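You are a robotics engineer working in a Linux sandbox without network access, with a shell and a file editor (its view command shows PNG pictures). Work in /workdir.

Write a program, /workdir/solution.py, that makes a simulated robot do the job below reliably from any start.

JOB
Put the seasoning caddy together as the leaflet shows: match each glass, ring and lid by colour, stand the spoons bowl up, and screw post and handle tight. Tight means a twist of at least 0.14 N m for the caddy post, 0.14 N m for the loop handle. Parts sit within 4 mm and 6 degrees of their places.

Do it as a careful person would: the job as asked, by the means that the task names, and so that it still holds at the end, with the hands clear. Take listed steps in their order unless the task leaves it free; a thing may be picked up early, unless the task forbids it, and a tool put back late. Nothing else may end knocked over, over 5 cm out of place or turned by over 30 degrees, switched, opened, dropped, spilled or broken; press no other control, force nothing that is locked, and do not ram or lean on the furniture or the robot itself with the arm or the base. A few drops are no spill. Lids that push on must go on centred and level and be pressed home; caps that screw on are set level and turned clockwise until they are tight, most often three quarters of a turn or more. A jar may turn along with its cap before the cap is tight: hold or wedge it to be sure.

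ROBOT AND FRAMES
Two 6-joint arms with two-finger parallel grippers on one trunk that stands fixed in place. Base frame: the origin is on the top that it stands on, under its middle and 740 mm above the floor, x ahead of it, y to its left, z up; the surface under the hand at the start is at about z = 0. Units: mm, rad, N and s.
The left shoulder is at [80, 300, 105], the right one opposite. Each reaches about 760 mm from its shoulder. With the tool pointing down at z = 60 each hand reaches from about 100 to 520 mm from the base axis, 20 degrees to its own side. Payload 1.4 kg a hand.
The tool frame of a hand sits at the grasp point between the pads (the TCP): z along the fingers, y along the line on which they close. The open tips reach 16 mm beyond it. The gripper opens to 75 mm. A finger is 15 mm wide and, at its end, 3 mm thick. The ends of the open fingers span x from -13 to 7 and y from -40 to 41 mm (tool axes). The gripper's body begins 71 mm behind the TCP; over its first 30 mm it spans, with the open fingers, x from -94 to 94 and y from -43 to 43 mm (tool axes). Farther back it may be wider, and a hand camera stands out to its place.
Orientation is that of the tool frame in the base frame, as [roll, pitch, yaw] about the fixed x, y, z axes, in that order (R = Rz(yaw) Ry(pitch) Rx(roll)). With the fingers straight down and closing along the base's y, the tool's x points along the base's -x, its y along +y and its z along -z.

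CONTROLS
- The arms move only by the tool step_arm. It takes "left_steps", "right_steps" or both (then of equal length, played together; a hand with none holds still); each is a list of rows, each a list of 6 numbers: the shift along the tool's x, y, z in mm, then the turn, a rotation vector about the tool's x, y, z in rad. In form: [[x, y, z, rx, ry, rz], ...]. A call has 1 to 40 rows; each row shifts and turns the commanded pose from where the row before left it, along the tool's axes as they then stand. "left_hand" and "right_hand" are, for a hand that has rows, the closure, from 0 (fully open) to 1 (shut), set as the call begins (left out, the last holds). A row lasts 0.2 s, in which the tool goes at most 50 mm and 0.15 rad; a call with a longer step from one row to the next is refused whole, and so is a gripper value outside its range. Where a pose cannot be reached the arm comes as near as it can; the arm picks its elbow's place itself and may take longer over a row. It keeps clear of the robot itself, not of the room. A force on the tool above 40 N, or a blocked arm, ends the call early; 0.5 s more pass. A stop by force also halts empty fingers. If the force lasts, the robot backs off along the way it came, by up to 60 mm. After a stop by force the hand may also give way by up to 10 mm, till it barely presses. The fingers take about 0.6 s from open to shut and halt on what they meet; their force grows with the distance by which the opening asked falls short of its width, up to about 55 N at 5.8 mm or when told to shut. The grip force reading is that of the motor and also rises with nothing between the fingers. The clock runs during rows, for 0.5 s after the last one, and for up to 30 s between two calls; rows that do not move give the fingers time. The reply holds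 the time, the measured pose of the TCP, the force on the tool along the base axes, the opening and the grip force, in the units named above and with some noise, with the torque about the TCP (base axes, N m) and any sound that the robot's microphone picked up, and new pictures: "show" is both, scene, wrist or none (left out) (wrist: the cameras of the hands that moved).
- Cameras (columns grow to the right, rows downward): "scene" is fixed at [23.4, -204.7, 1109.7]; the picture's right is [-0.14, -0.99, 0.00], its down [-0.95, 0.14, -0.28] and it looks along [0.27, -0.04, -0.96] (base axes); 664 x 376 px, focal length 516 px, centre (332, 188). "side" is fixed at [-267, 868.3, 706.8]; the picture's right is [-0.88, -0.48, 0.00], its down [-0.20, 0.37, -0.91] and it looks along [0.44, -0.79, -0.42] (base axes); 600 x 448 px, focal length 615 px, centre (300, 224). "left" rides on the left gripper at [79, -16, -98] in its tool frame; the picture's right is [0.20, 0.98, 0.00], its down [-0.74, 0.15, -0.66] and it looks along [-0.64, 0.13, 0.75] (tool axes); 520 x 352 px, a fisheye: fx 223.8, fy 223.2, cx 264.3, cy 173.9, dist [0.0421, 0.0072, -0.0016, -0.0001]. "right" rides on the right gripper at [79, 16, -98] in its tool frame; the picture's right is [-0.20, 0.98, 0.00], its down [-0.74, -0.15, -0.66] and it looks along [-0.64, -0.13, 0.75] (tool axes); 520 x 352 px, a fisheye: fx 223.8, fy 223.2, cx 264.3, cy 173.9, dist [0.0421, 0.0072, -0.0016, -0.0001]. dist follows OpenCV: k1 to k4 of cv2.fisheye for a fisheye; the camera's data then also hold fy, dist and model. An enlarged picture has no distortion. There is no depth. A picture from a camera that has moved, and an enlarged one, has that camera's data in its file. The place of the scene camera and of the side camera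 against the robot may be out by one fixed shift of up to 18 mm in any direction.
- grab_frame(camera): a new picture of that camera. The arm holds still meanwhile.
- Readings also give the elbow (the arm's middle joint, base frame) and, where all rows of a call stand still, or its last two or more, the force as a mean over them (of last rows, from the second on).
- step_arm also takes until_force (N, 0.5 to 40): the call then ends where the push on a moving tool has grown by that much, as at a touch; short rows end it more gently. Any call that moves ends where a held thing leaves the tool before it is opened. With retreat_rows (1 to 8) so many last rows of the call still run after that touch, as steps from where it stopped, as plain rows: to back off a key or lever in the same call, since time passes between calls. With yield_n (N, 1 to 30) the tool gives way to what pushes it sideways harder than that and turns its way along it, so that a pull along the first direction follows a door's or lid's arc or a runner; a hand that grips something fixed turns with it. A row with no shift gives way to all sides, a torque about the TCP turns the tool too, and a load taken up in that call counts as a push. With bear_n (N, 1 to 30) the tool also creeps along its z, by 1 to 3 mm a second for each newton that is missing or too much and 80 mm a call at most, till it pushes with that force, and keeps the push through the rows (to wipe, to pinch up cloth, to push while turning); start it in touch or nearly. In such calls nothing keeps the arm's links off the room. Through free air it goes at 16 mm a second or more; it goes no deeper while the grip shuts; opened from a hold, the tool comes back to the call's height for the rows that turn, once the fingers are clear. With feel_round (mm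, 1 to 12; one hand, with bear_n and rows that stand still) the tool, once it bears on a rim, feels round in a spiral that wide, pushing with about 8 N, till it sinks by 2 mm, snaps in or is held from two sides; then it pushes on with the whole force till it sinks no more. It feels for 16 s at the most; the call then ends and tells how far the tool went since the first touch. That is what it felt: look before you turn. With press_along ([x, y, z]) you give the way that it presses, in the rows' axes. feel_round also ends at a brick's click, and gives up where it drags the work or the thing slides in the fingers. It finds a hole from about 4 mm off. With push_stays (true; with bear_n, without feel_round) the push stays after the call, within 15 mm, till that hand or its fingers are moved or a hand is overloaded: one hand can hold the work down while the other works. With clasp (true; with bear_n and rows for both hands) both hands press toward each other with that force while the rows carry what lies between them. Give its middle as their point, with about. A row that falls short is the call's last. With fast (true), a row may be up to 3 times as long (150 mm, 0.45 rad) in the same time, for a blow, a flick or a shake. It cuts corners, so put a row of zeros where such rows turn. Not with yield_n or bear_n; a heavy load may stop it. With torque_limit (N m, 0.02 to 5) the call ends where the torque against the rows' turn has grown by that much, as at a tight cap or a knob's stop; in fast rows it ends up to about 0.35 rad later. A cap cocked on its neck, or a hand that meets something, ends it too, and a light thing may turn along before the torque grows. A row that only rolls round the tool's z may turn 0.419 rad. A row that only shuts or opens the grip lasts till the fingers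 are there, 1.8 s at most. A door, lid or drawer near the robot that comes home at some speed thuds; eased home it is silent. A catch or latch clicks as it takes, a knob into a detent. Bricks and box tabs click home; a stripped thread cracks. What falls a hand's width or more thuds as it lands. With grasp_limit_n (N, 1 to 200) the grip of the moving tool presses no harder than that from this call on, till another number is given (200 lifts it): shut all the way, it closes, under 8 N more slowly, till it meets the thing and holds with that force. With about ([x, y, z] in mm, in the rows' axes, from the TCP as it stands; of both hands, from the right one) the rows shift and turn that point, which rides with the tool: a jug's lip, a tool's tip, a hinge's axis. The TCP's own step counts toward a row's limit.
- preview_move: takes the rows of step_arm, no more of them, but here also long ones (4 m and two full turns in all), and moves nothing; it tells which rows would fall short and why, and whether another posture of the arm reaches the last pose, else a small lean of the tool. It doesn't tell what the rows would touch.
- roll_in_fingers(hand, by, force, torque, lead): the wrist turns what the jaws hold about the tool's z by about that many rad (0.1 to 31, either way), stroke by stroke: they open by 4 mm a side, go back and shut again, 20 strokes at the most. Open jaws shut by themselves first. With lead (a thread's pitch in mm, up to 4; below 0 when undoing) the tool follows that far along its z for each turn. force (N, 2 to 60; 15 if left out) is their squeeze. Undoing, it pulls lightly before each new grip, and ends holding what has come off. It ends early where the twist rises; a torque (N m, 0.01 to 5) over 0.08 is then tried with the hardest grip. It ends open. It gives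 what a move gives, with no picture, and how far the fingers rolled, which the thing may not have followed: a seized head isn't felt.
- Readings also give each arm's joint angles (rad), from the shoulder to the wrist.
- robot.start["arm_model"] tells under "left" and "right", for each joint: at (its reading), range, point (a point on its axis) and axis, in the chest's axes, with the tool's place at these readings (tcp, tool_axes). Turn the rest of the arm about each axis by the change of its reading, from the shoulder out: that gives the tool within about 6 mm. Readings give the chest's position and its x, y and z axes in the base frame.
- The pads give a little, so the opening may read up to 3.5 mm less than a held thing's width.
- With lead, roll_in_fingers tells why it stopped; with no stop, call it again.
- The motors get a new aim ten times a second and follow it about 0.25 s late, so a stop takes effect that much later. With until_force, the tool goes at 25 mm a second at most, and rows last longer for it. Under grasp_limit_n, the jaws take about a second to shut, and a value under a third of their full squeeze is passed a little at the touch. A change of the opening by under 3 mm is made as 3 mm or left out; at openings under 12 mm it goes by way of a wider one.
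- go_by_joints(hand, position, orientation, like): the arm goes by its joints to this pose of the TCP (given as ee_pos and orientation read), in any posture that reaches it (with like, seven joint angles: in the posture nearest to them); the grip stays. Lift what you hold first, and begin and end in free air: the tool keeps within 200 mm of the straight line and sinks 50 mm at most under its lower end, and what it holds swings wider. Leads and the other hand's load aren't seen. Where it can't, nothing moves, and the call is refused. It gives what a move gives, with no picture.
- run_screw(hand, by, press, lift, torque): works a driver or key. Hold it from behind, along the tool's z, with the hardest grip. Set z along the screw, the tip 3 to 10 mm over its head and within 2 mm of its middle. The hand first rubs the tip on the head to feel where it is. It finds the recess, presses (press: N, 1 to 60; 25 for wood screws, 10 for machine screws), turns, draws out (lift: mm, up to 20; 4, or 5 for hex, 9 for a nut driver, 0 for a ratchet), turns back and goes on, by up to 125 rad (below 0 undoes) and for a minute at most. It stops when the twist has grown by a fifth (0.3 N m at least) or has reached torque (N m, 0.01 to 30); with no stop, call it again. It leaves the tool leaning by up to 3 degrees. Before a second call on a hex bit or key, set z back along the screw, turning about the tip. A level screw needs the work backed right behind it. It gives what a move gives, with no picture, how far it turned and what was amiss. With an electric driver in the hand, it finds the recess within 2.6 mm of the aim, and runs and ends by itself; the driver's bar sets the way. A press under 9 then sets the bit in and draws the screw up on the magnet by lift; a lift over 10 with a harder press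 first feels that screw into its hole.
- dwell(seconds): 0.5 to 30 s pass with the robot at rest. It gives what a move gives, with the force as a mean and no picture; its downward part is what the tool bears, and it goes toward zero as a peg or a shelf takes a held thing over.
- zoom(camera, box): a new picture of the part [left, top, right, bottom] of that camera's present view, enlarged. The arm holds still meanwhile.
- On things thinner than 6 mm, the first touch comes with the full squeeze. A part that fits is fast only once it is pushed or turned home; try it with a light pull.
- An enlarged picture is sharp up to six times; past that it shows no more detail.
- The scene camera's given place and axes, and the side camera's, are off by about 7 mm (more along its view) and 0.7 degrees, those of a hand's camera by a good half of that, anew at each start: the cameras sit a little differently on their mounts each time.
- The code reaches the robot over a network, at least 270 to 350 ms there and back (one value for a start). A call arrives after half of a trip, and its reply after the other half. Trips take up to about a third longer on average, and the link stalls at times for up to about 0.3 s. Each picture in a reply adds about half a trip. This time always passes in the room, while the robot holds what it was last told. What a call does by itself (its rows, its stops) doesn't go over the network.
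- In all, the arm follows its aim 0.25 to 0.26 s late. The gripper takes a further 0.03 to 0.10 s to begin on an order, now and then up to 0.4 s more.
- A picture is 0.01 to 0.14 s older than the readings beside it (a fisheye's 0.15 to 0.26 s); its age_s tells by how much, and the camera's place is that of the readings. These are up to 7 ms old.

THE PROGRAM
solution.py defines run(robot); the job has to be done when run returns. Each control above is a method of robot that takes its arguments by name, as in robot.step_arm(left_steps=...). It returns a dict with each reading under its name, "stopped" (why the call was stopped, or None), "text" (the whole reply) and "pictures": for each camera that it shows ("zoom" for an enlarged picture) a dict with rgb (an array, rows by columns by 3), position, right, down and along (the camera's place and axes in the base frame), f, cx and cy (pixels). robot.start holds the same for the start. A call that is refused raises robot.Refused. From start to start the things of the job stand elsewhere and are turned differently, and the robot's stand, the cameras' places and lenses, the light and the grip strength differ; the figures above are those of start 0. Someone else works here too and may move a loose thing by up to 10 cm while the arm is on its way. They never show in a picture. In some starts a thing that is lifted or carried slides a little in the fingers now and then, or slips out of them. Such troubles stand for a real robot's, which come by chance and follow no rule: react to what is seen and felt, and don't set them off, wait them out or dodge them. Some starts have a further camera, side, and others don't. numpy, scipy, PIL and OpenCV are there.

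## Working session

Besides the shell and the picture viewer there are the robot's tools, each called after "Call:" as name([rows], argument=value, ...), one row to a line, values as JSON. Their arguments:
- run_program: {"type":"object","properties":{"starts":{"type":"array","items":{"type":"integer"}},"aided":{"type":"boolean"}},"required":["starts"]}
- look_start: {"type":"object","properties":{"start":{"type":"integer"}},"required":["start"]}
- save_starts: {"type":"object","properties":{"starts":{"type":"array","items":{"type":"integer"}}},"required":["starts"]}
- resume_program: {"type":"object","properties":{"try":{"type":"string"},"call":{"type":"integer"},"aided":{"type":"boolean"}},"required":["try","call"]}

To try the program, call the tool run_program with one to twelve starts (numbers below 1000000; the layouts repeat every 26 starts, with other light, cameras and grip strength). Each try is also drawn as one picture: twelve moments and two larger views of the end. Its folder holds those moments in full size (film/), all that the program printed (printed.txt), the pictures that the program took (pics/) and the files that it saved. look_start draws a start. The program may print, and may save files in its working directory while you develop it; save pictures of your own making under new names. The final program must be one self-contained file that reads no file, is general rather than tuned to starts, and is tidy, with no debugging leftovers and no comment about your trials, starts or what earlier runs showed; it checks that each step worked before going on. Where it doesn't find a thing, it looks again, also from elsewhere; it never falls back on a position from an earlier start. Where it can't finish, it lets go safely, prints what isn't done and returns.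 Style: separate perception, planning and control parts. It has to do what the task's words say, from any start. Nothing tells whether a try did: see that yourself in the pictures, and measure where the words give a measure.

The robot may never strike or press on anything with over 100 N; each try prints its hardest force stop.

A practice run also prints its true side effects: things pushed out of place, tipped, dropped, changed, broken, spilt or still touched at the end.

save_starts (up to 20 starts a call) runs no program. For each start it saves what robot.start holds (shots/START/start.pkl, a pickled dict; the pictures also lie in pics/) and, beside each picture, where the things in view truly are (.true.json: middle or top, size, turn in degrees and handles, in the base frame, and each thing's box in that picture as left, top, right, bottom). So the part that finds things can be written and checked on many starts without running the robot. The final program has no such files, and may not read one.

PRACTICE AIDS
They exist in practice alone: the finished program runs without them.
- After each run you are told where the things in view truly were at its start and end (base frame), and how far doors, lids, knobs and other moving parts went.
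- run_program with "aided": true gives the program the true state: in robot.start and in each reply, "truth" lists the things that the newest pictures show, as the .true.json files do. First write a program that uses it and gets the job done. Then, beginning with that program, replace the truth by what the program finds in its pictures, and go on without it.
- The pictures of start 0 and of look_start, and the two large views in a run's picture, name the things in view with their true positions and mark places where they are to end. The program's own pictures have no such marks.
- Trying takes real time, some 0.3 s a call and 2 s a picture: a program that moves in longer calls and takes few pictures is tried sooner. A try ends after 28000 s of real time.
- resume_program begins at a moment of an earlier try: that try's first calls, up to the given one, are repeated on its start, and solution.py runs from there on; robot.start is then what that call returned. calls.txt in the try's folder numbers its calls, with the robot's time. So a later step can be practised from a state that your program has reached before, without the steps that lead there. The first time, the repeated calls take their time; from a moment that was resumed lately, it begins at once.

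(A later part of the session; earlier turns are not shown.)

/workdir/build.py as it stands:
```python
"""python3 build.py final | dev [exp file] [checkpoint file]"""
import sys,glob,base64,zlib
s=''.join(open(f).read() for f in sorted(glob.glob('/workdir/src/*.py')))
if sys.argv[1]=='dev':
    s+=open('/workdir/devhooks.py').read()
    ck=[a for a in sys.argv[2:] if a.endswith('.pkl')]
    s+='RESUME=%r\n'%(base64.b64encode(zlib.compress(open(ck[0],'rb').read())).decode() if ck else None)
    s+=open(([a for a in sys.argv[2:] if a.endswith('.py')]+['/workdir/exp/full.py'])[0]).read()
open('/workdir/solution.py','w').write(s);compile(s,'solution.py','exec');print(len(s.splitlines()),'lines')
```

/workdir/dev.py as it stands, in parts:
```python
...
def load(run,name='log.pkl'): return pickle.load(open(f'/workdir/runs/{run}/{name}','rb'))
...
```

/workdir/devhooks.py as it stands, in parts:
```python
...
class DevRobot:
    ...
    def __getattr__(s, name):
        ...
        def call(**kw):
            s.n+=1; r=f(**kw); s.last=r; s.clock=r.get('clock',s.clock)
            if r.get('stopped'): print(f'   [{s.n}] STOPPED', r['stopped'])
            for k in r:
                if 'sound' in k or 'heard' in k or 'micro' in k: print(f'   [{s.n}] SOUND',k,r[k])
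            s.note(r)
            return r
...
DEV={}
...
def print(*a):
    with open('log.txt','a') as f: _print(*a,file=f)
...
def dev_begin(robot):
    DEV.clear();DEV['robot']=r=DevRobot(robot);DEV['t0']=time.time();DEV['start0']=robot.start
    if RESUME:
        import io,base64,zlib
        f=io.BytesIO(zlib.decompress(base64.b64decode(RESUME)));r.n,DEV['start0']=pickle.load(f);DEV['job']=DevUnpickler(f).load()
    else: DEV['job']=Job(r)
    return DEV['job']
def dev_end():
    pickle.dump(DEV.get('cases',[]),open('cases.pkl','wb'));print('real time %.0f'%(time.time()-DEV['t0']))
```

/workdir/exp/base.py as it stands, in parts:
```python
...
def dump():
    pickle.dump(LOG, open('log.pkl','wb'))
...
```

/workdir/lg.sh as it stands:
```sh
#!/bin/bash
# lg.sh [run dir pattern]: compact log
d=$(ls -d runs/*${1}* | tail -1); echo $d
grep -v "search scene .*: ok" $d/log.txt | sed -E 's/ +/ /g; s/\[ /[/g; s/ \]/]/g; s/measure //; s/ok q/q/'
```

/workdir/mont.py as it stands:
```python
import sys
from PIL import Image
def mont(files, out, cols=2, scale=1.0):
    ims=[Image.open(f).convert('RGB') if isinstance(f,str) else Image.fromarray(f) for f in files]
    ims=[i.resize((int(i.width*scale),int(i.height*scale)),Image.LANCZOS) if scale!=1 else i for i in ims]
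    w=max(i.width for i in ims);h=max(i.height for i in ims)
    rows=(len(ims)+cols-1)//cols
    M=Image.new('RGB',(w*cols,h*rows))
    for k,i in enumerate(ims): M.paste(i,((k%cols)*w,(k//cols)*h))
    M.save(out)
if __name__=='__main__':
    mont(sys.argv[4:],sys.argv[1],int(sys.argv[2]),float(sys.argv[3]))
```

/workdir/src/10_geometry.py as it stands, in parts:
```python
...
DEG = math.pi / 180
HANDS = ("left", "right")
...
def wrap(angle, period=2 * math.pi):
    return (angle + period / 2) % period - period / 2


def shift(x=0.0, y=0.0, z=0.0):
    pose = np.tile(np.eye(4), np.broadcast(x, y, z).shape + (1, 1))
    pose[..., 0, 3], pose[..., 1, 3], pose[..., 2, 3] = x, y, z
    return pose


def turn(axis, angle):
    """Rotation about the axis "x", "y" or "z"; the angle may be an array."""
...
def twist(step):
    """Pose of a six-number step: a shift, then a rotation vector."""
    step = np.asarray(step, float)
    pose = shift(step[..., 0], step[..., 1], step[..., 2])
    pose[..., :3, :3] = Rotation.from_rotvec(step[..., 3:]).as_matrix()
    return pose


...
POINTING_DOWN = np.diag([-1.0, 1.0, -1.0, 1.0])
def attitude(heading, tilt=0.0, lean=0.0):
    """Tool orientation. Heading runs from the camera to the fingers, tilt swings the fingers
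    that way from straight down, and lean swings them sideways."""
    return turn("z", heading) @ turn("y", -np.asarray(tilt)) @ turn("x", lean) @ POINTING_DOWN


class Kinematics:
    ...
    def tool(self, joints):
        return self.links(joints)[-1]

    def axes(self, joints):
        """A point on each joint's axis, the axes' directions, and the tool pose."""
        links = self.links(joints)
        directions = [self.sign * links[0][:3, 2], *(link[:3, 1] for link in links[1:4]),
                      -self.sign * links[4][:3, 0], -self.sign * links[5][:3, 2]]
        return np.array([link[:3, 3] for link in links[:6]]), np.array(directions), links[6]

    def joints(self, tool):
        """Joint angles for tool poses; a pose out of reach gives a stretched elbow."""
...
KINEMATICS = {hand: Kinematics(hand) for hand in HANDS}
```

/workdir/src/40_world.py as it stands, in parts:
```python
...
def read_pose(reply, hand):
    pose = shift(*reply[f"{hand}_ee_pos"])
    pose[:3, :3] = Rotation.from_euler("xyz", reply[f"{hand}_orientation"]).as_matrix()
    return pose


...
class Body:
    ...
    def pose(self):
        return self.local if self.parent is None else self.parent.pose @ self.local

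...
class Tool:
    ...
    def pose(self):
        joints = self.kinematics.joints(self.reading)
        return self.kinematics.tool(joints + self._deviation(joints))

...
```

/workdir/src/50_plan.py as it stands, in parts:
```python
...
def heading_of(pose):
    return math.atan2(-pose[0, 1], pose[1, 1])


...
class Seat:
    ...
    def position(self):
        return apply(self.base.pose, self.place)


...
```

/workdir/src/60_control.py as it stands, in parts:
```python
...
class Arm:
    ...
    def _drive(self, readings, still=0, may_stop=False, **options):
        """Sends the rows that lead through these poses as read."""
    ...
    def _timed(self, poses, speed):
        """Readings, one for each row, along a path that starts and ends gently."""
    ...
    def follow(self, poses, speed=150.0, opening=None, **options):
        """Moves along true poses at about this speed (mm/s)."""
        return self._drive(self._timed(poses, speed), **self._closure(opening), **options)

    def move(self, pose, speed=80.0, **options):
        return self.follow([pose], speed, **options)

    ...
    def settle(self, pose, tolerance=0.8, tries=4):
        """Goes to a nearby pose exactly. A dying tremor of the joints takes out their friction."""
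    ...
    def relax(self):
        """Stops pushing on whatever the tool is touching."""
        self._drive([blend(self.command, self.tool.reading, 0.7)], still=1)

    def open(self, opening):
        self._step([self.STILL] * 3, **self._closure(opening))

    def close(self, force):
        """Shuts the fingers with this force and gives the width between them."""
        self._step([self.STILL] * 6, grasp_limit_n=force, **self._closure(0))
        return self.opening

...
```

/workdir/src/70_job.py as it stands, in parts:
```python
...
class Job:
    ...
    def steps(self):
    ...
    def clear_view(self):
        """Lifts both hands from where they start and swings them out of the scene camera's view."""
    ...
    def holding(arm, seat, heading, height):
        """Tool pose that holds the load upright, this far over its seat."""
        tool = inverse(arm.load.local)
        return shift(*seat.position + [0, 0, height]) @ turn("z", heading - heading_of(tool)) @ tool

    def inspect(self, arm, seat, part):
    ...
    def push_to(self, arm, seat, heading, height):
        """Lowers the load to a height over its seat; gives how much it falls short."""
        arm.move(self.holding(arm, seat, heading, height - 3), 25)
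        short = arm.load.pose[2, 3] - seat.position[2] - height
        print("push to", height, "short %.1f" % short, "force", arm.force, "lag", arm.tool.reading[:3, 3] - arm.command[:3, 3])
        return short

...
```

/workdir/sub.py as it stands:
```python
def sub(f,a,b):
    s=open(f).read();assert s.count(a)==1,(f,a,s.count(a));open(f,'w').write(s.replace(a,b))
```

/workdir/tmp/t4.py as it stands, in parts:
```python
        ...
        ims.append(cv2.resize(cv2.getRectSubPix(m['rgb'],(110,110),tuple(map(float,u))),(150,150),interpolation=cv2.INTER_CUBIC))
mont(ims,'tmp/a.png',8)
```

```bash
cd /workdir && awk '{printf "%s:%s%s ", $1,$2,substr($4,1,2)}' runs/011_start3/calls.txt; echo; python3 - <<'E'
from sub import sub
sub('devhooks.py','''            s.n+=1; r=f(**kw); s.last=r; s.clock=r.get('clock',s.clock)
''','''            t0=time.time();cpu=t0-DEV.get('t1',t0);s.n+=1; r=f(**kw); s.last=r; c0=s.clock; s.clock=r.get('clock',s.clock);DEV['t1']=time.time()
            for h in HANDS:
                if h+'_steps' in kw or kw.get('hand')==h:
                    a=DEV['job'].arms[h];rd=read_pose(r,h)
                    info=f"{h} rows {len(kw.get(h+'_steps',[]))} { {k:v for k,v in kw.items() if 'steps' not in k} } pos {rd[:3,3]} lag {rd[:3,3]-a.command[:3,3]} F {r[h+'_contact_force']} M {r[h+'_wrist_torque']} open {r[h+'_opening']}";break
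            else: info=kw.get('camera','')
            with open('trace.txt','a') as g: g.write(f"{s.n} {name} clock {s.clock} dt {s.clock-c0:.1f} real {DEV['t1']-t0:.1f} cpu {cpu:.1f} {info}\\n")
            for line in r.get('text','').split('\\n'):
                if not line.startswith(('left_','right_','clock','chest','truth')) and 'joints allow' not in line and name not in ('zoom','grab_frame'): print(f'   [{s.n}] TEXT',line[:300])
''')
sub('devhooks.py','''            if r.get('stopped'): print(f'   [{s.n}] STOPPED', r['stopped'])
''','')
E
cat > exp/e2.py <<'E'
def run(robot):
    job=dev_begin(robot)
    try:
        step=list(job.steps())[1];t=job.dev;arm=job.arms[t.hand];seat=step.seat;part=step.part;h=t.place_heading
        arm.settle(job.holding(arm,seat,h,16),.7)
        for z in (12,9,6,3):
            job.push_to(arm,seat,h,z)
            if arm.tool.reading[2,3]-arm.command[2,3]>6: break
        job.inspect(arm,seat,part)
        for k in range(8):
            z=part.pose[2,3]-seat.position[2]
            for a in (20,40,60):
                arm.follow([job.holding(arm,seat,h-b*DEG,z-7) for b in np.arange(a-15,a+1,5)],150,torque_limit=.3,may_stop=True)
                print('stroke',k,a,'z %.2f'%(part.pose[2,3]-seat.position[2]),'F',arm.force,'M',arm.reply[t.hand+'_wrist_torque'],'yawlag %.1f'%(wrap(heading_of(arm.tool.reading)-heading_of(arm.command))/DEG))
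            job.inspect(arm,seat,part)
            z=part.pose[2,3]-seat.position[2]
            arm.relax();arm.open(34)
            arm.follow([job.holding(arm,seat,h-b*DEG,z) for b in np.arange(60,-1,-5)],200)
            print('width',arm.close(45))
    except Exception: print(traceback.format_exc())
    finally: dev_end()
E
python3 build.py dev exp/e2.py runs/011_start3/ck_0059.pkl
```

```text
1:6.7st 2:7.1zo 3:14.3st 4:14.7zo 5:15.3gr 6:15.8zo 7:16.4zo 8:16.9zo 9:17.4zo 10:29.4st 11:31.4st 12:31.8zo 13:34.1st 14:34.5zo 15:38.8st 16:40.8st 17:41.9st 18:44.7st 19:47.0st 20:47.4zo 21:51.8st 22:52.2zo 23:56.9st 24:60.8st 25:64.7st 26:68.6st 27:69.0zo 28:73.5st 29:77.4st 30:81.3st 31:85.1st 32:85.5zo 33:88.2st 34:92.2st 35:92.6zo 36:94.5st 37:96.2st 38:98.3st 39:98.6zo 40:104.4st 41:106.0st 42:106.4zo 43:108.8st 44:109.1zo 45:113.5st 46:117.3st 47:120.7st 48:121.8st 49:124.5st 50:126.7st 51:127.2zo 52:133.1st 53:133.5zo 54:138.2st 55:142.1st 56:146.0st 57:146.4zo 58:150.9st 59:151.3zo 
1800 lines
```

Call:
resume_program(try="011_start3", call=59, aided=true)

```text
start 3: the program ran to its end; ended at 285 s after 66 calls; force stops 0; side effects: none; picture: runs/012_start3/film.png
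truly, at the start (base frame, mm): caddy foot middle [385.0, 2.0, 40.0], turned -104.0 degrees; chilli flakes glass middle [439.0, -155.0, 38.0], turned -110.0 degrees; red lid middle [454.0, -249.0, 15.0], turned -111.0 degrees; seasoning spoon middle [308.0, -436.0, 63.0], turned -76.0 degrees; sugar glass middle [345.0, -175.0, 38.0], turned -104.0 degrees; white lid middle [353.0, -262.0, 15.0], turned -71.0 degrees; seasoning spoon middle [367.0, -421.0, 63.0], turned -76.0 degrees; fish sauce glass middle [134.0, 101.0, 38.0], turned -73.0 degrees; yellow lid middle [214.0, 248.0, 15.0], turned -82.0 degrees; seasoning spoon middle [425.0, -407.0, 63.0], turned -76.0 degrees; vinegar glass middle [247.0, -156.0, 38.0], turned -106.0 degrees; green lid middle [183.0, -258.0, 15.0], turned -92.0 degrees; seasoning spoon middle [483.0, -392.0, 63.0], turned -76.0 degrees; ring frame middle [400.0, 219.0, 26.0], turned -84.0 degrees; caddy post middle [375.0, 396.0, 44.0], turned -63.0 degrees; loop handle middle [459.0, 439.0, 51.0], turned -63.0 degrees
truly, at the end (base frame, mm): caddy foot middle [384.0, 1.0, 40.0], turned -105.0 degrees; chilli flakes glass middle [439.0, -155.0, 38.0], turned -110.0 degrees; red lid middle [454.0, -249.0, 15.0], turned -111.0 degrees; seasoning spoon middle [308.0, -436.0, 63.0], turned -76.0 degrees; sugar glass middle [345.0, -175.0, 38.0], turned -104.0 degrees; white lid middle [353.0, -262.0, 15.0], turned -71.0 degrees; seasoning spoon middle [367.0, -421.0, 63.0], turned -76.0 degrees; fish sauce glass middle [134.0, 101.0, 38.0], turned -73.0 degrees; yellow lid middle [214.0, 248.0, 15.0], turned -82.0 degrees; seasoning spoon middle [425.0, -407.0, 63.0], turned -76.0 degrees; vinegar glass middle [247.0, -156.0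, 38.0], turned -106.0 degrees; green lid middle [183.0, -258.0, 15.0], turned -92.0 degrees; seasoning spoon middle [483.0, -392.0, 63.0], turned -76.0 degrees; ring frame middle [384.0, 1.0, 42.0], turned -80.0 degrees; caddy post middle [384.0, 1.0, 104.0], turned 29.0 degrees; loop handle middle [458.0, 439.0, 51.0], turned -63.0 degrees
```

```bash
cd /workdir && ./lg.sh | grep -v "left foot\|left ring"; head -22 $(ls -d runs/* | tail -1)/trace.txt | sed -E 's/ +/ /g'
```

```text
runs/012_start3
push to 12 short 0.0 force [1.7 -0.1 -0.8] lag [0.19 -0.28 3.05]
push to 9 short 0.0 force [-0.3 -0.3 -0.5] lag [0.17 -0.46 3.05]
push to 6 short 0.1 force [-0.5 -0.9 -0.9] lag [0.25 -0.04 3.15]
push to 3 short 1.1 force [0.3 0.3 1.3] lag [0.12 -0.02 4.15]
 [65] left post: q 0.84 d [-0.4 0.1 0.1] [0.6 -0.1 -0.] m0 slant 0.1 T[385 2 105] y-91 t0 err[-3.9 -3. -0.6]
offset [0.32 0.19 4.4] slant 0.1 force [0.3 0.3 1.3]
stroke 0 20 z 4.35 F [1.6 -0.4 3.1] M [-0.03, 0.24, 0.03] yawlag 0.6
stroke 0 40 z 4.06 F [-0.2 0.3 0.9] M [-0.13, 0.29, 0.03] yawlag 0.7
stroke 0 60 z 3.56 F [-2.5 1.2 -0.6] M [-0.27, 0.12, 0.01] yawlag 0.7
 [69] left post: q 0.78 d [-0.1 0.2 -0.1] [0.6 -0. -0.] m0 slant 0.9 T[385 2 105] y-149 t0 err[-4.1 -4.2 -1.]
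offset [0.97 -0.63 3.95] slant 0.9 force [-2.5 1.2 -0.6]
width 20.5
stroke 1 20 z 9.78 F [-0.5 -0.3 3.] M [-0.1, 0.22, 0.04] yawlag 0.8
stroke 1 40 z 9.64 F [0.3 -0.1 -0.1] M [-0.09, 0.3, 0.02] yawlag 0.9
stroke 1 60 z 9.11 F [-2.3 1.3 -0.6] M [-0.16, 0.17, 0.03] yawlag 1.0
 [77] left post: q 0.52 0.82 d [-0.7 2.1 -5.7] [1.1 -0.2 0.] m2 slant 0.4 T[384 2 105] y152 t0 err[-3. -4.6 -1.2]
offset [0.88 -0.46 3.77] slant 0.4 force [-2.3 1.3 -0.6]
width 20.5
stroke 2 20 z 9.03 F [0.1 1.1 2.3] M [-0.02, 0.18, 0.02] yawlag 0.4
stroke 2 40 z 8.89 F [0.3 0.3 0.6] M [-0.05, 0.26, 0.02] yawlag 0.8
stroke 2 60 z 8.65 F [-0.8 0.8 0.3] M [-0.26, 0.01, 0.03] yawlag 0.6
 [85] left post: q 0.47 0.74 d [-1.1 3. -5.] [1. -0. -0.1] m2 slant 0.4 T[384 1 104] y93 t0 err[-3.1 -3.6 -0.3]
offset [0.85 -0.36 3.66] slant 0.4 force [-0.8 0.8 0.3]
width 20.2
stroke 3 20 z 10.24 F [-0.4 -0.9 2.2] M [-0.19, 0.13, 0.05] yawlag 0.9
stroke 3 40 z 9.91 F [0.9 -0.3 -0.3] M [-0.12, 0.23, 0.01] yawlag 0.4
stroke 3 60 z 9.67 F [0.3 -0.9 0.5] M [0.0, 0.2, 0.04] yawlag 0.2
 [93] left post: q 0.53 0.83 d [-1.3 3.9 -5.9] [1.4 -0.1 -0.1] m2 slant 0.2 T[384 1 104] y33 t0 err[-3.2 -3.4 -0.4]
offset [0.59 -0.12 3.56] slant 0.2 force [0.3 -0.9 0.5]
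width 0.0
stroke 4 20 z 10.07 F [1.5 -1.3 1.4] M [0.0, 0.06, 0.04] yawlag 0.5
stroke 4 40 z 10.01 F [0.3 -1.1 0.] M [-0.06, -0.03, 0.0] yawlag 0.1
stroke 4 60 z 13.37 F [-0.7 -1. -0.6] M [-0.03, -0.02, 0.03] yawlag -0.1
 [101] left post: q 0.41 0.46 d [1.7 -4.4 -0.3] [-2.4 0.7 -0.1] m1 slant 4.8 T[384 1 104] y29 t0 err[2.4 -11. 9.7]
offset [7.5 -9.87 13.76] slant 4.8 force [-0.7 -1. -0.6]
width 0.0
stroke 5 20 z 17.86 F [0.8 -1.7 0.8] M [0.04, 0.02, 0.03] yawlag 0.3
stroke 5 40 z 17.29 F [1. 0.3 -0.6] M [-0.02, -0.06, 0.01] yawlag 0.2
stroke 5 60 z 22.12 F [1. -0.6 0.5] M [0.01, 0.01, 0.05] yawlag 0.1
 [109] left post: q 0.35 0.49 d [2.4 -6.6 -13.8] [-9.6 0. 0.8] m17 slant 11.4 T[384 1 104] y29 t0 err[-1.6 -5.5 2.7]
offset [5.55 -7.4 7.27] slant 11.4 force [1. -0.6 0.5]
width 0.0
stroke 6 20 z 1.87 F [0.9 -0.2 -0.1] M [0.02, 0.01, 0.03] yawlag 0.4
stroke 6 40 z 7.72 F [-0.3 0.5 0.4] M [-0.05, -0.01, 0.02] yawlag 0.5
stroke 6 60 z 9.00 F [-2.6 2.3 -1.8] M [0.0, -0.01, 0.07] yawlag 0.5
 [117] left post: q 0.17 0.53 d [2.9 -12.9 -11.5] [-4.9 -0.4 0.6] m31 slant 6.1 T[384 1 104] y29 t0 err[1. -11.4 -6.6]
offset [7.5 -10.39 -2.47] slant 6.1 force [-2.6 2.3 -1.8]
width 0.0
stroke 7 20 z 1.62 F [0.1 -1.1 0.4] M [0.05, 0.02, 0.01] yawlag 0.3
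stroke 7 40 z 1.69 F [-1.2 1.6 -0.9] M [0.03, 0.0, 0.03] yawlag 0.4
stroke 7 60 z 1.71 F [2.8 -0.7 0.8] M [0.04, 0.01, 0.0] yawlag 0.7
 [125] left post: NO q 0.15 0.21 d [0.6 0.9 -0.3] [-14.2 3.6 -0.4] m14 slant 3.9 T[384 1 104] y29 t0 err[10.4 -11.1 -1.7]
Traceback (most recent call last):
 File "solution.py", line 1794, in run
 job.inspect(arm,seat,part)
 ~~~~~~~~~~~^^^^^^^^^^^^^^^
 File "solution.py", line 1645, in inspect
 raise Trouble(f"the {part.name} is not where it should be")
<run_path>.Trouble: the post is not where it should be

real time 239
60 step_arm clock 155.4 dt 155.4 real 7.2 cpu 0.0 left rows 15 {} pos [383.6 -0.5 129.2] lag [ 0.33 0.37 -0.55] F [0.4, 0.7, -0.1] M [-0.02, 0.04, 0.04] open 20.5
61 step_arm clock 156.9 dt 1.5 real 2.7 cpu 0.0 left rows 3 {} pos [383.5 -1.2 125.8] lag [ 0.19 -0.28 3.05] F [1.7, -0.1, -0.8] M [0.01, 0.04, 0.0] open 20.5
62 step_arm clock 158.2 dt 1.3 real 2.0 cpu 0.0 left rows 2 {} pos [383.5 -1.4 122.8] lag [ 0.17 -0.46 3.05] F [-0.3, -0.3, -0.5] M [-0.02, 0.04, 0.01] open 20.5
63 step_arm clock 159.4 dt 1.2 real 2.3 cpu 0.0 left rows 2 {} pos [383.6 -1. 119.9] lag [ 0.25 -0.04 3.15] F [-0.5, -0.9, -0.9] M [0.01, 0.01, 0.03] open 20.5
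64 step_arm clock 160.7 dt 1.3 real 2.2 cpu 0.0 left rows 2 {} pos [383.5 -1. 117.9] lag [ 0.12 -0.02 4.15] F [0.3, 0.3, 1.3] M [-0.07, 0.23, -0.01] open 20.5
65 zoom clock 160.7 dt 0.0 real 1.9 cpu 0.0 left
66 step_arm clock 163.9 dt 3.2 real 6.4 cpu 0.6 left rows 6 {'torque_limit': 0.3} pos [384.7 -0.1 117.7] lag [0.64 0.13 6.93] F [1.6, -0.4, 3.1] M [-0.03, 0.24, 0.03] open 20.5
67 step_arm clock 165.9 dt 2.0 real 4.9 cpu 0.0 left rows 6 {'torque_limit': 0.3} pos [385.6 0.1 117.3] lag [ 0.5 -0.25 6.62] F [-0.2, 0.3, 0.9] M [-0.13, 0.29, 0.03] open 20.5
68 step_arm clock 167.9 dt 2.0 real 4.3 cpu 0.0 left rows 6 {'torque_limit': 0.3} pos [386.3 -0. 116.7] lag [ 0.06 -0.59 6.08] F [-2.5, 1.2, -0.6] M [-0.27, 0.12, 0.01] open 20.5
69 zoom clock 167.9 dt 0.0 real 2.6 cpu 0.0 left
70 step_arm clock 170.3 dt 2.4 real 5.3 cpu 0.6 left rows 2 {} pos [386.4 0.2 117. ] lag [-0.41 -0. 1.82] F [0.0, 0.7, 0.3] M [-0.07, 0.11, 0.02] open 20.5
71 step_arm clock 172.1 dt 1.8 real 2.8 cpu 0.0 left rows 3 {'left_hand': 0.5466666666666666} pos [386.5 0.3 117.2] lag [-0.31 0.1 2.02] F [-0.1, 0.3, -0.4] M [-0.03, 0.0, -0.01] open 33.5
72 step_arm clock 175.4 dt 3.3 real 3.8 cpu 0.0 left rows 12 {} pos [385.2 -0.2 123.2] lag [1.96 1.18 5.86] F [0.5, -0.2, 0.2] M [0.04, 0.02, 0.01] open 33.5
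73 step_arm clock 177.9 dt 2.5 real 4.7 cpu 0.0 left rows 6 {'grasp_limit_n': 45, 'left_hand': 1.0} pos [384.1 -2.3 123.2] lag [ 0.86 -0.92 5.86] F [-0.8, -0.6, -0.5] M [0.01, 0.08, -0.02] open 20.5
74 step_arm clock 179.9 dt 2.0 real 4.3 cpu 0.0 left rows 6 {'torque_limit': 0.3} pos [385.2 -1.5 123.1] lag [ 1.02 -0.86 6.92] F [-0.5, -0.3, 3.0] M [-0.1, 0.22, 0.04] open 20.5
75 step_arm clock 182.1 dt 2.2 real 5.3 cpu 0.0 left rows 6 {'torque_limit': 0.3} pos [386.3 -1.4 122.9] lag [ 1.02 -1.25 6.77] F [0.3, -0.1, -0.1] M [-0.09, 0.3, 0.02] open 20.5
76 step_arm clock 184.1 dt 2.0 real 4.6 cpu 0.0 left rows 6 {'torque_limit': 0.3} pos [387.2 -0.9 122.3] lag [ 0.81 -0.92 6.2 ] F [-2.3, 1.3, -0.6] M [-0.16, 0.17, 0.03] open 20.5
77 zoom clock 184.1 dt 0.0 real 2.1 cpu 0.0 left
78 step_arm clock 186.6 dt 2.5 real 4.5 cpu 0.7 left rows 2 {} pos [387. -1. 122.7] lag [-0.24 -0.14 2.11] F [-0.6, -0.4, -0.4] M [-0.08, 0.08, -0.01] open 20.5
79 step_arm clock 188.2 dt 1.6 real 3.2 cpu 0.0 left rows 3 {'left_hand': 0.5466666666666666} pos [387. -1.1 122.8] lag [-0.24 -0.24 2.21] F [-0.1, -0.3, 0.0] M [-0.01, -0.02, -0.02] open 33.5
80 step_arm clock 191.5 dt 3.3 real 4.2 cpu 0.0 left rows 12 {} pos [386.4 -1.2 128.7] lag [1.86 0.32 6.03] F [-0.7, 0.1, -0.8] M [-0.04, 0.03, -0.03] open 33.5
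81 step_arm clock 194.2 dt 2.7 real 3.7 cpu 0.0 left rows 6 {'grasp_limit_n': 45, 'left_hand': 1.0} pos [385.7 -3.1 128.1] lag [ 1.16 -1.58 5.43] F [-0.6, -0.3, -0.1] M [0.01, 0.04, -0.03] open 20.5
```

```bash
cd /workdir && ls -la --time-style=full-iso runs/010_start*/printed.txt | awk '{print $7,$9}'; cat > exp/e3.py <<'E'
def run(robot):
    job=dev_begin(robot)
    try:
        step=list(job.steps())[1];t=job.dev;arm=job.arms[t.hand];seat=step.seat;part=step.part;h=t.place_heading
        def dz(d,**k): arm._drive([shift(z=d)@arm.command],still=2,**k)
        for d in (5,5,-4,-4,-4): dz(d)
        arm.move(job.holding(arm,seat,h,8),30,still=2)
        for d in (-5,-5,-5,-5): dz(d)
        arm._drive([],still=3,torque_limit=.3)
        arm._drive([],still=3)
        p=seat.position
        def rot(a,n=3,**k):
            c=arm.command;arm._drive([shift(*p)@turn('z',-b*DEG)@shift(*-p)@c for b in np.linspace(0,a,n+1)[1:]],still=2,may_stop=True,**k)
        rot(20);rot(20,torque_limit=.3);rot(10,torque_limit=.3);rot(10)
        arm.open(34)
        dz(10);dz(5)
    except Exception: print(traceback.format_exc())
    finally: dev_end()
E
python3 build.py dev exp/e3.py runs/011_start3/ck_0059.pkl
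```

```text
08:12:25.033201134 runs/010_start0/printed.txt
08:12:30.612425921 runs/010_start1/printed.txt
08:11:58.824139276 runs/010_start2/printed.txt
08:11:57.069954581 runs/010_start3/printed.txt
08:12:01.722989493 runs/010_start5/printed.txt
08:12:01.117193879 runs/010_start8/printed.txt
1797 lines
```

Call:
resume_program(try="011_start3", call=59)

```text
start 3: the program ran to its end; ended at 182 s after 19 calls; force stops 0; side effects: none; picture: runs/013_start3/film.png
truly, at the start (base frame, mm): caddy foot middle [385.0, 2.0, 40.0], turned -104.0 degrees; chilli flakes glass middle [439.0, -155.0, 38.0], turned -110.0 degrees; red lid middle [454.0, -249.0, 15.0], turned -111.0 degrees; seasoning spoon middle [308.0, -436.0, 63.0], turned -76.0 degrees; sugar glass middle [345.0, -175.0, 38.0], turned -104.0 degrees; white lid middle [353.0, -262.0, 15.0], turned -71.0 degrees; seasoning spoon middle [367.0, -421.0, 63.0], turned -76.0 degrees; fish sauce glass middle [134.0, 101.0, 38.0], turned -73.0 degrees; yellow lid middle [214.0, 248.0, 15.0], turned -82.0 degrees; seasoning spoon middle [425.0, -407.0, 63.0], turned -76.0 degrees; vinegar glass middle [247.0, -156.0, 38.0], turned -106.0 degrees; green lid middle [183.0, -258.0, 15.0], turned -92.0 degrees; seasoning spoon middle [483.0, -392.0, 63.0], turned -76.0 degrees; ring frame middle [400.0, 219.0, 26.0], turned -84.0 degrees; caddy post middle [375.0, 396.0, 44.0], turned -63.0 degrees; loop handle middle [459.0, 439.0, 51.0], turned -63.0 degrees
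truly, at the end (base frame, mm): caddy foot middle [385.0, 2.0, 40.0], turned -104.0 degrees; chilli flakes glass middle [439.0, -155.0, 38.0], turned -110.0 degrees; red lid middle [454.0, -249.0, 15.0], turned -111.0 degrees; seasoning spoon middle [308.0, -436.0, 63.0], turned -76.0 degrees; sugar glass middle [345.0, -175.0, 38.0], turned -104.0 degrees; white lid middle [353.0, -262.0, 15.0], turned -71.0 degrees; seasoning spoon middle [367.0, -421.0, 63.0], turned -76.0 degrees; fish sauce glass middle [134.0, 101.0, 38.0], turned -73.0 degrees; yellow lid middle [214.0, 248.0, 15.0], turned -82.0 degrees; seasoning spoon middle [425.0, -407.0, 63.0], turned -76.0 degrees; vinegar glass middle [247.0, -156.0, 38.0], turned -106.0 degrees; green lid middle [183.0, -258.0, 15.0], turned -92.0 degrees; seasoning spoon middle [483.0, -392.0, 63.0], turned -76.0 degrees; ring frame middle [385.0, 2.0, 42.0], turned -79.0 degrees; caddy post middle [385.0, 2.0, 105.0], turned -149.0 degrees; loop handle middle [458.0, 439.0, 51.0], turned -63.0 degrees
```

```bash
cd /workdir && ./lg.sh; cat $(ls -d runs/* | tail -1)/trace.txt | sed -E 's/ +/ /g; s/step_arm clock [0-9.]+//; s/cpu.*rows//'
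```

```text
runs/013_start3
real time 56
60  dt 153.0 real 2.3  3 {} pos [381.9 -0.1 132.3] lag [-0.95 0.98 -2.52] F [-0.5, 0.6, -1.9] M [0.0, 0.04, 0.02] open 20.5
61  dt 1.5 real 2.1  3 {} pos [382.2 -1. 138.7] lag [-0.65 0.08 -1.12] F [0.7, 1.2, -2.0] M [0.0, 0.01, 0.02] open 20.5
62  dt 1.4 real 2.2  3 {} pos [383.1 -1.5 138.6] lag [ 0.25 -0.42 2.78] F [0.0, -1.1, -0.5] M [-0.01, 0.03, 0.02] open 20.5
63  dt 1.5 real 2.2  3 {} pos [382.2 -0.8 133.5] lag [-0.65 0.28 1.68] F [0.8, -0.6, -0.8] M [0.05, 0.0, -0.01] open 20.5
64  dt 1.5 real 2.6  3 {} pos [382.5 -0.9 129.6] lag [-0.35 0.18 1.78] F [0.4, -0.5, 0.1] M [0.01, 0.01, 0.01] open 20.5
65  dt 1.8 real 3.1  5 {} pos [383.3 -1.3 124.3] lag [-0.02 -0.38 2.55] F [0.1, 0.1, -1.8] M [0.0, -0.05, -0.01] open 20.5
66  dt 1.5 real 2.4  3 {} pos [383.6 -1.2 117.8] lag [ 0.28 -0.28 1.05] F [-0.4, -0.4, -0.9] M [-0.15, 0.07, -0.02] open 20.5
67  dt 1.4 real 2.8  3 {} pos [383.6 -1.1 117.7] lag [ 0.28 -0.18 5.95] F [0.6, -0.2, 3.0] M [0.11, 0.11, 0.03] open 20.5
68  dt 1.5 real 3.6  3 {} pos [383.5 -1.1 117.4] lag [ 0.18 -0.18 10.65] F [0.0, -1.2, 4.5] M [0.2, 0.11, -0.03] open 20.5
69  dt 1.4 real 3.1  3 {} pos [383.3 -0.9 117.4] lag [-0.02 0.02 15.65] F [0.1, -0.7, 6.1] M [0.22, 0.12, -0.04] open 20.5
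70  dt 1.5 real 3.2  3 {'torque_limit': 0.3} pos [383.3 -0.9 117.3] lag [-0.02 0.02 15.55] F [-0.5, -0.7, 5.1] M [0.23, 0.13, 0.0] open 20.5
71  dt 1.4 real 3.4  3 {} pos [383.4 -0.9 117.3] lag [ 0.08 0.02 15.55] F [0.2, -0.1, 6.6] M [0.22, 0.18, -0.02] open 20.5
72  dt 1.8 real 4.2  5 {} pos [384.4 -0.3 117.1] lag [ 1.22 1.51 15.35] F [-0.9, 1.4, 5.2] M [0.04, 0.1, 0.03] open 20.5
73  dt 1.9 real 5.0  5 {'torque_limit': 0.3} pos [384.9 -0.5 116.9] lag [ 2.15 2.11 15.15] F [-0.4, 1.3, 4.2] M [0.1, 0.14, 0.0] open 20.5
74  dt 1.9 real 4.9  5 {'torque_limit': 0.3} pos [384.6 -1.1 116.8] lag [ 2.17 1.83 15.05] F [-1.7, 1.9, 2.2] M [-0.08, 0.16, 0.01] open 20.5
75  dt 1.9 real 3.4  5 {} pos [385. -1.3 116.6] lag [ 2.93 1.9 14.85] F [-1.1, 2.3, 2.2] M [-0.2, 0.08, 0.04] open 20.5
76  dt 1.7 real 2.8  3 {'left_hand': 0.5466666666666666} pos [384.8 -2.3 110.5] lag [2.73 0.9 8.75] F [-0.1, 0.3, 0.1] M [-0.01, 0.0, 0.04] open 33.5
77  dt 1.5 real 1.5  3 {} pos [385.1 -1.8 116.6] lag [3.03 1.4 4.85] F [-1.0, 1.6, -0.4] M [-0.01, 0.01, 0.04] open 33.5
78  dt 1.5 real 1.4  3 {} pos [385.2 -2.4 122. ] lag [3.13 0.8 5.25] F [0.0, 0.3, 0.1] M [0.0, 0.0, -0.01] open 33.5
```

```bash
cd /workdir
cat > exp/e4.py <<'E'
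def run(robot):
    job=dev_begin(robot);L=[]
    rng=np.random.default_rng(1)
    job.clear_view()
    for hand in HANDS:
        arm=job.arms[hand];K=KINEMATICS[hand];sd=-K.sign
        def go(p,sp,tag,**k):
            path=[arm.command]
            rs=arm._timed([p],sp);arm._drive(rs,**k)
            L.append(dict(hand=hand,tag=tag,cmd=K.joints(arm.command),rows=K.joints(np.array(rs)),q=K.joints(arm.tool.reading),F=arm.reply[hand+'_contact_force'],M=arm.reply[hand+'_wrist_torque']))
        arm.tool.errors[:]=0
        for r,z,t in ((300,150,15),(440,140,30)):
            c=shift(60-30,sd*(300+r),z)@attitude(sd*95*DEG,t*DEG)
            go(c,150,'far')
            for k in range(14):
                s=(12,4,1.5)[k%3]
                if k%3==0: off=np.zeros(6)
                off=off+rng.normal(size=6)*s*np.array([1,1,1,.004,.004,.004])
                go(c@twist(off),60,'s%g'%s)
            go(shift(z=70)@c@attitude(0,10*DEG)@POINTING_DOWN,100,'far')
    pickle.dump(L,open('log.pkl','wb'));dev_end()
E
python3 build.py dev exp/e4.py; sed -n 1,60p exp/base.py | head -5; ls exp
```

```text
1800 lines
import math, pickle, time
import numpy as np
import cv2
from scipy.spatial.transform import Rotation

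base.py
e1.py
e2.py
e3.py
e4.py
e5.py
g2.py
g_frame.py
g_parts.py
k1.py
s0.py
s1.py
vis0.py
```

Call:
run_program(starts=[3,4], aided=true)

```text
start 3: the program ran to its end; ended at 118 s after 68 calls; force stops 0; side effects: none; picture: runs/014_start3/film.png
truly, at the start (base frame, mm): caddy foot middle [385.0, 2.0, 40.0], turned -104.0 degrees; chilli flakes glass middle [439.0, -155.0, 38.0], turned -110.0 degrees; red lid middle [454.0, -249.0, 15.0], turned -111.0 degrees; seasoning spoon middle [308.0, -436.0, 63.0], turned -76.0 degrees; sugar glass middle [345.0, -175.0, 38.0], turned -104.0 degrees; white lid middle [353.0, -262.0, 15.0], turned -71.0 degrees; seasoning spoon middle [367.0, -421.0, 63.0], turned -76.0 degrees; fish sauce glass middle [134.0, 101.0, 38.0], turned -73.0 degrees; yellow lid middle [214.0, 248.0, 15.0], turned -82.0 degrees; seasoning spoon middle [425.0, -407.0, 63.0], turned -76.0 degrees; vinegar glass middle [247.0, -156.0, 38.0], turned -106.0 degrees; green lid middle [183.0, -258.0, 15.0], turned -92.0 degrees; seasoning spoon middle [483.0, -392.0, 63.0], turned -76.0 degrees; ring frame middle [400.0, 219.0, 26.0], turned -84.0 degrees; caddy post middle [375.0, 396.0, 44.0], turned -63.0 degrees; loop handle middle [459.0, 439.0, 51.0], turned -63.0 degrees
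truly, at the end (base frame, mm): caddy foot middle [385.0, 2.0, 40.0], turned -104.0 degrees; chilli flakes glass middle [439.0, -155.0, 38.0], turned -110.0 degrees; red lid middle [454.0, -249.0, 15.0], turned -111.0 degrees; seasoning spoon middle [308.0, -436.0, 63.0], turned -76.0 degrees; sugar glass middle [345.0, -175.0, 38.0], turned -104.0 degrees; white lid middle [353.0, -262.0, 15.0], turned -71.0 degrees; seasoning spoon middle [367.0, -421.0, 63.0], turned -76.0 degrees; fish sauce glass middle [134.0, 101.0, 38.0], turned -73.0 degrees; yellow lid middle [214.0, 248.0, 15.0], turned -82.0 degrees; seasoning spoon middle [425.0, -407.0, 63.0], turned -76.0 degrees; vinegar glass middle [247.0, -156.0, 38.0], turned -106.0 degrees; green lid middle [183.0, -258.0, 15.0], turned -92.0 degrees; seasoning spoon middle [483.0, -392.0, 63.0], turned -76.0 degrees; ring frame middle [400.0, 219.0, 26.0], turned -84.0 degrees; caddy post middle [375.0, 396.0, 44.0], turned -63.0 degrees; loop handle middle [459.0, 439.0, 51.0], turned -63.0 degrees

start 4: the program ran to its end; ended at 118 s after 68 calls; force stops 0; side effects: none; picture: runs/014_start4/film.png
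truly, at the start (base frame, mm): caddy foot middle [348.0, -126.0, 40.0], turned -78.0 degrees; chilli flakes glass middle [468.0, -279.0, 38.0], turned -78.0 degrees; red lid middle [477.0, -364.0, 15.0], turned -88.0 degrees; seasoning spoon middle [191.0, -547.0, 63.0], turned -69.0 degrees; sugar glass middle [348.0, -281.0, 38.0], turned -81.0 degrees; white lid middle [384.0, -397.0, 15.0], turned -95.0 degrees; seasoning spoon middle [247.0, -525.0, 63.0], turned -69.0 degrees; fish sauce glass middle [148.0, 48.0, 38.0], turned -52.0 degrees; yellow lid middle [237.0, 217.0, 15.0], turned -99.0 degrees; seasoning spoon middle [303.0, -503.0, 63.0], turned -69.0 degrees; vinegar glass middle [235.0, -288.0, 38.0], turned -76.0 degrees; green lid middle [253.0, -386.0, 15.0], turned -104.0 degrees; seasoning spoon middle [359.0, -482.0, 63.0], turned -69.0 degrees; ring frame middle [401.0, 85.0, 26.0], turned -95.0 degrees; caddy post middle [354.0, 328.0, 44.0], turned -112.0 degrees; loop handle middle [442.0, 292.0, 51.0], turned -112.0 degrees
truly, at the end (base frame, mm): caddy foot middle [348.0, -126.0, 40.0], turned -78.0 degrees; chilli flakes glass middle [468.0, -279.0, 38.0], turned -78.0 degrees; red lid middle [477.0, -364.0, 15.0], turned -88.0 degrees; seasoning spoon middle [191.0, -547.0, 63.0], turned -69.0 degrees; sugar glass middle [348.0, -281.0, 38.0], turned -81.0 degrees; white lid middle [384.0, -397.0, 15.0], turned -95.0 degrees; seasoning spoon middle [247.0, -525.0, 63.0], turned -69.0 degrees; fish sauce glass middle [148.0, 48.0, 38.0], turned -52.0 degrees; yellow lid middle [237.0, 217.0, 15.0], turned -99.0 degrees; seasoning spoon middle [303.0, -503.0, 63.0], turned -69.0 degrees; vinegar glass middle [235.0, -288.0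, 38.0], turned -76.0 degrees; green lid middle [253.0, -386.0, 15.0], turned -104.0 degrees; seasoning spoon middle [359.0, -482.0, 63.0], turned -69.0 degrees; ring frame middle [401.0, 85.0, 26.0], turned -95.0 degrees; caddy post middle [354.0, 328.0, 44.0], turned -112.0 degrees; loop handle middle [442.0, 292.0, 51.0], turned -112.0 degrees
```

```bash
cd /workdir && cat > tmp/t6.py <<'E'
exec(open('dev.py').read())
from scipy.optimize import least_squares
import matplotlib;matplotlib.use('Agg');import matplotlib.pyplot as plt
fig,ax=plt.subplots(4,6,figsize=(13,7));k=0
for run in ('014_start3','014_start4'):
  for hand in HANDS:
    L=[l for l in load(run) if l['hand']==hand];K=KINEMATICS[hand]
    cmd=np.array([l['cmd'] for l in L]);q=np.array([l['q'] for l in L]);e=(q-cmd)/DEG
    dq=np.diff(q,axis=0,prepend=q[:1])/DEG
    tau=[]
    for l in L:
        p,d,t=K.axes(l['q']);tau.append(np.cross(d,t[:3,3]-p)@l['F']/1000+d@l['M'])
    tau=np.array(tau)
    for j in range(6):
        ax[k,j].scatter(np.clip(dq[1:,j],-2,2),e[1:,j],c=(np.arange(1,len(L))>15),s=9,cmap='bwr');ax[k,j].grid()
    print(run,hand,'K',np.array([np.polyfit(e[:,j]*DEG,tau[:,j],1)[0] for j in range(6)]),'corr',np.array([np.corrcoef(e[:,j],tau[:,j])[0,1] for j in range(6)]))
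    k+=1
plt.tight_layout();plt.savefig('tmp/a.png',dpi=90)
E
python3 tmp/t6.py
```

```text
Traceback (most recent call last):
  File "/workdir/tmp/t6.py", line 3, in <module>
    import matplotlib;matplotlib.use('Agg');import matplotlib.pyplot as plt
    ^^^^^^^^^^^^^^^^^
ModuleNotFoundError: No module named 'matplotlib'
```

View /workdir/tmp/a.png

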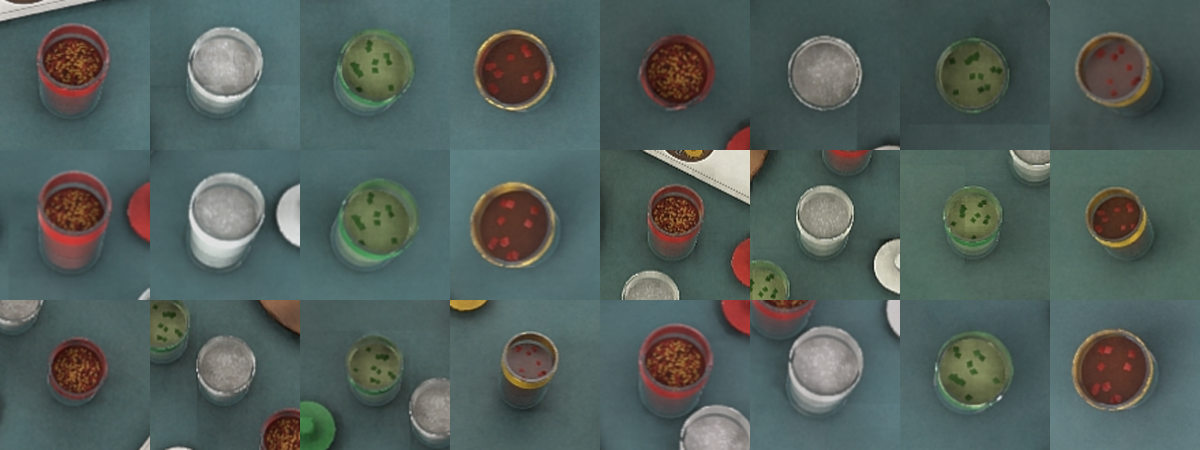

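```bash
cd /workdir && cat > tmp/t6.py <<'E'
exec(open('dev.py').read())
im=np.full((4*160,6*190,3),255,np.uint8);k=0
for run in ('014_start3','014_start4'):
  for hand in HANDS:
    L=[l for l in load(run) if l['hand']==hand];K=KINEMATICS[hand]
    cmd=np.array([l['cmd'] for l in L]);q=np.array([l['q'] for l in L]);e=(q-cmd)/DEG
    dq=np.diff(q,axis=0,prepend=q[:1])/DEG
    tau=[]
    for l in L:
        p,d,t=K.axes(l['q']);tau.append(np.cross(d,t[:3,3]-p)@l['F']/1000+d@l['M'])
    tau=np.array(tau)
    for j in range(6):
        x0,y0=j*190+95,k*160+80
        for v in (-.5,0,.5): cv2.line(im,(x0-85,int(y0-v*80)),(x0+85,int(y0-v*80)),(200,200,200))
        cv2.line(im,(x0,y0-75),(x0,y0+75),(200,200,200))
        for i in range(1,len(L)): cv2.circle(im,(int(x0+40*np.clip(dq[i,j],-2,2)),int(y0-80*e[i,j])),2,(255,0,0) if i<16 else (0,0,255),-1)
    print(run,hand,'K',np.array([np.polyfit(e[:,j]*DEG,tau[:,j],1)[0] for j in range(6)]),'corr',np.array([np.corrcoef(e[:,j],tau[:,j])[0,1] for j in range(6)]))
    k+=1
cv2.imwrite('tmp/a.png',im)
E
python3 tmp/t6.py
```

```text
014_start3 left K [  9.02  -4.32  26.52 -21.2   -4.85   5.59] corr [ 0.12 -0.21  0.72 -0.55 -0.19  0.42]
014_start3 right K [ 14.23 -19.85  38.5  -21.16  -2.92   0.31] corr [ 0.22 -0.8   0.71 -0.59 -0.17  0.04]
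014_start4 left K [ 11.17 -14.65  30.65 -14.87  -3.02   3.73] corr [ 0.23 -0.56  0.52 -0.29 -0.16  0.42]
014_start4 right K [  2.33  -4.6   36.06 -15.19   0.71   0.87] corr [ 0.05 -0.21  0.61 -0.31  0.05  0.18]
```

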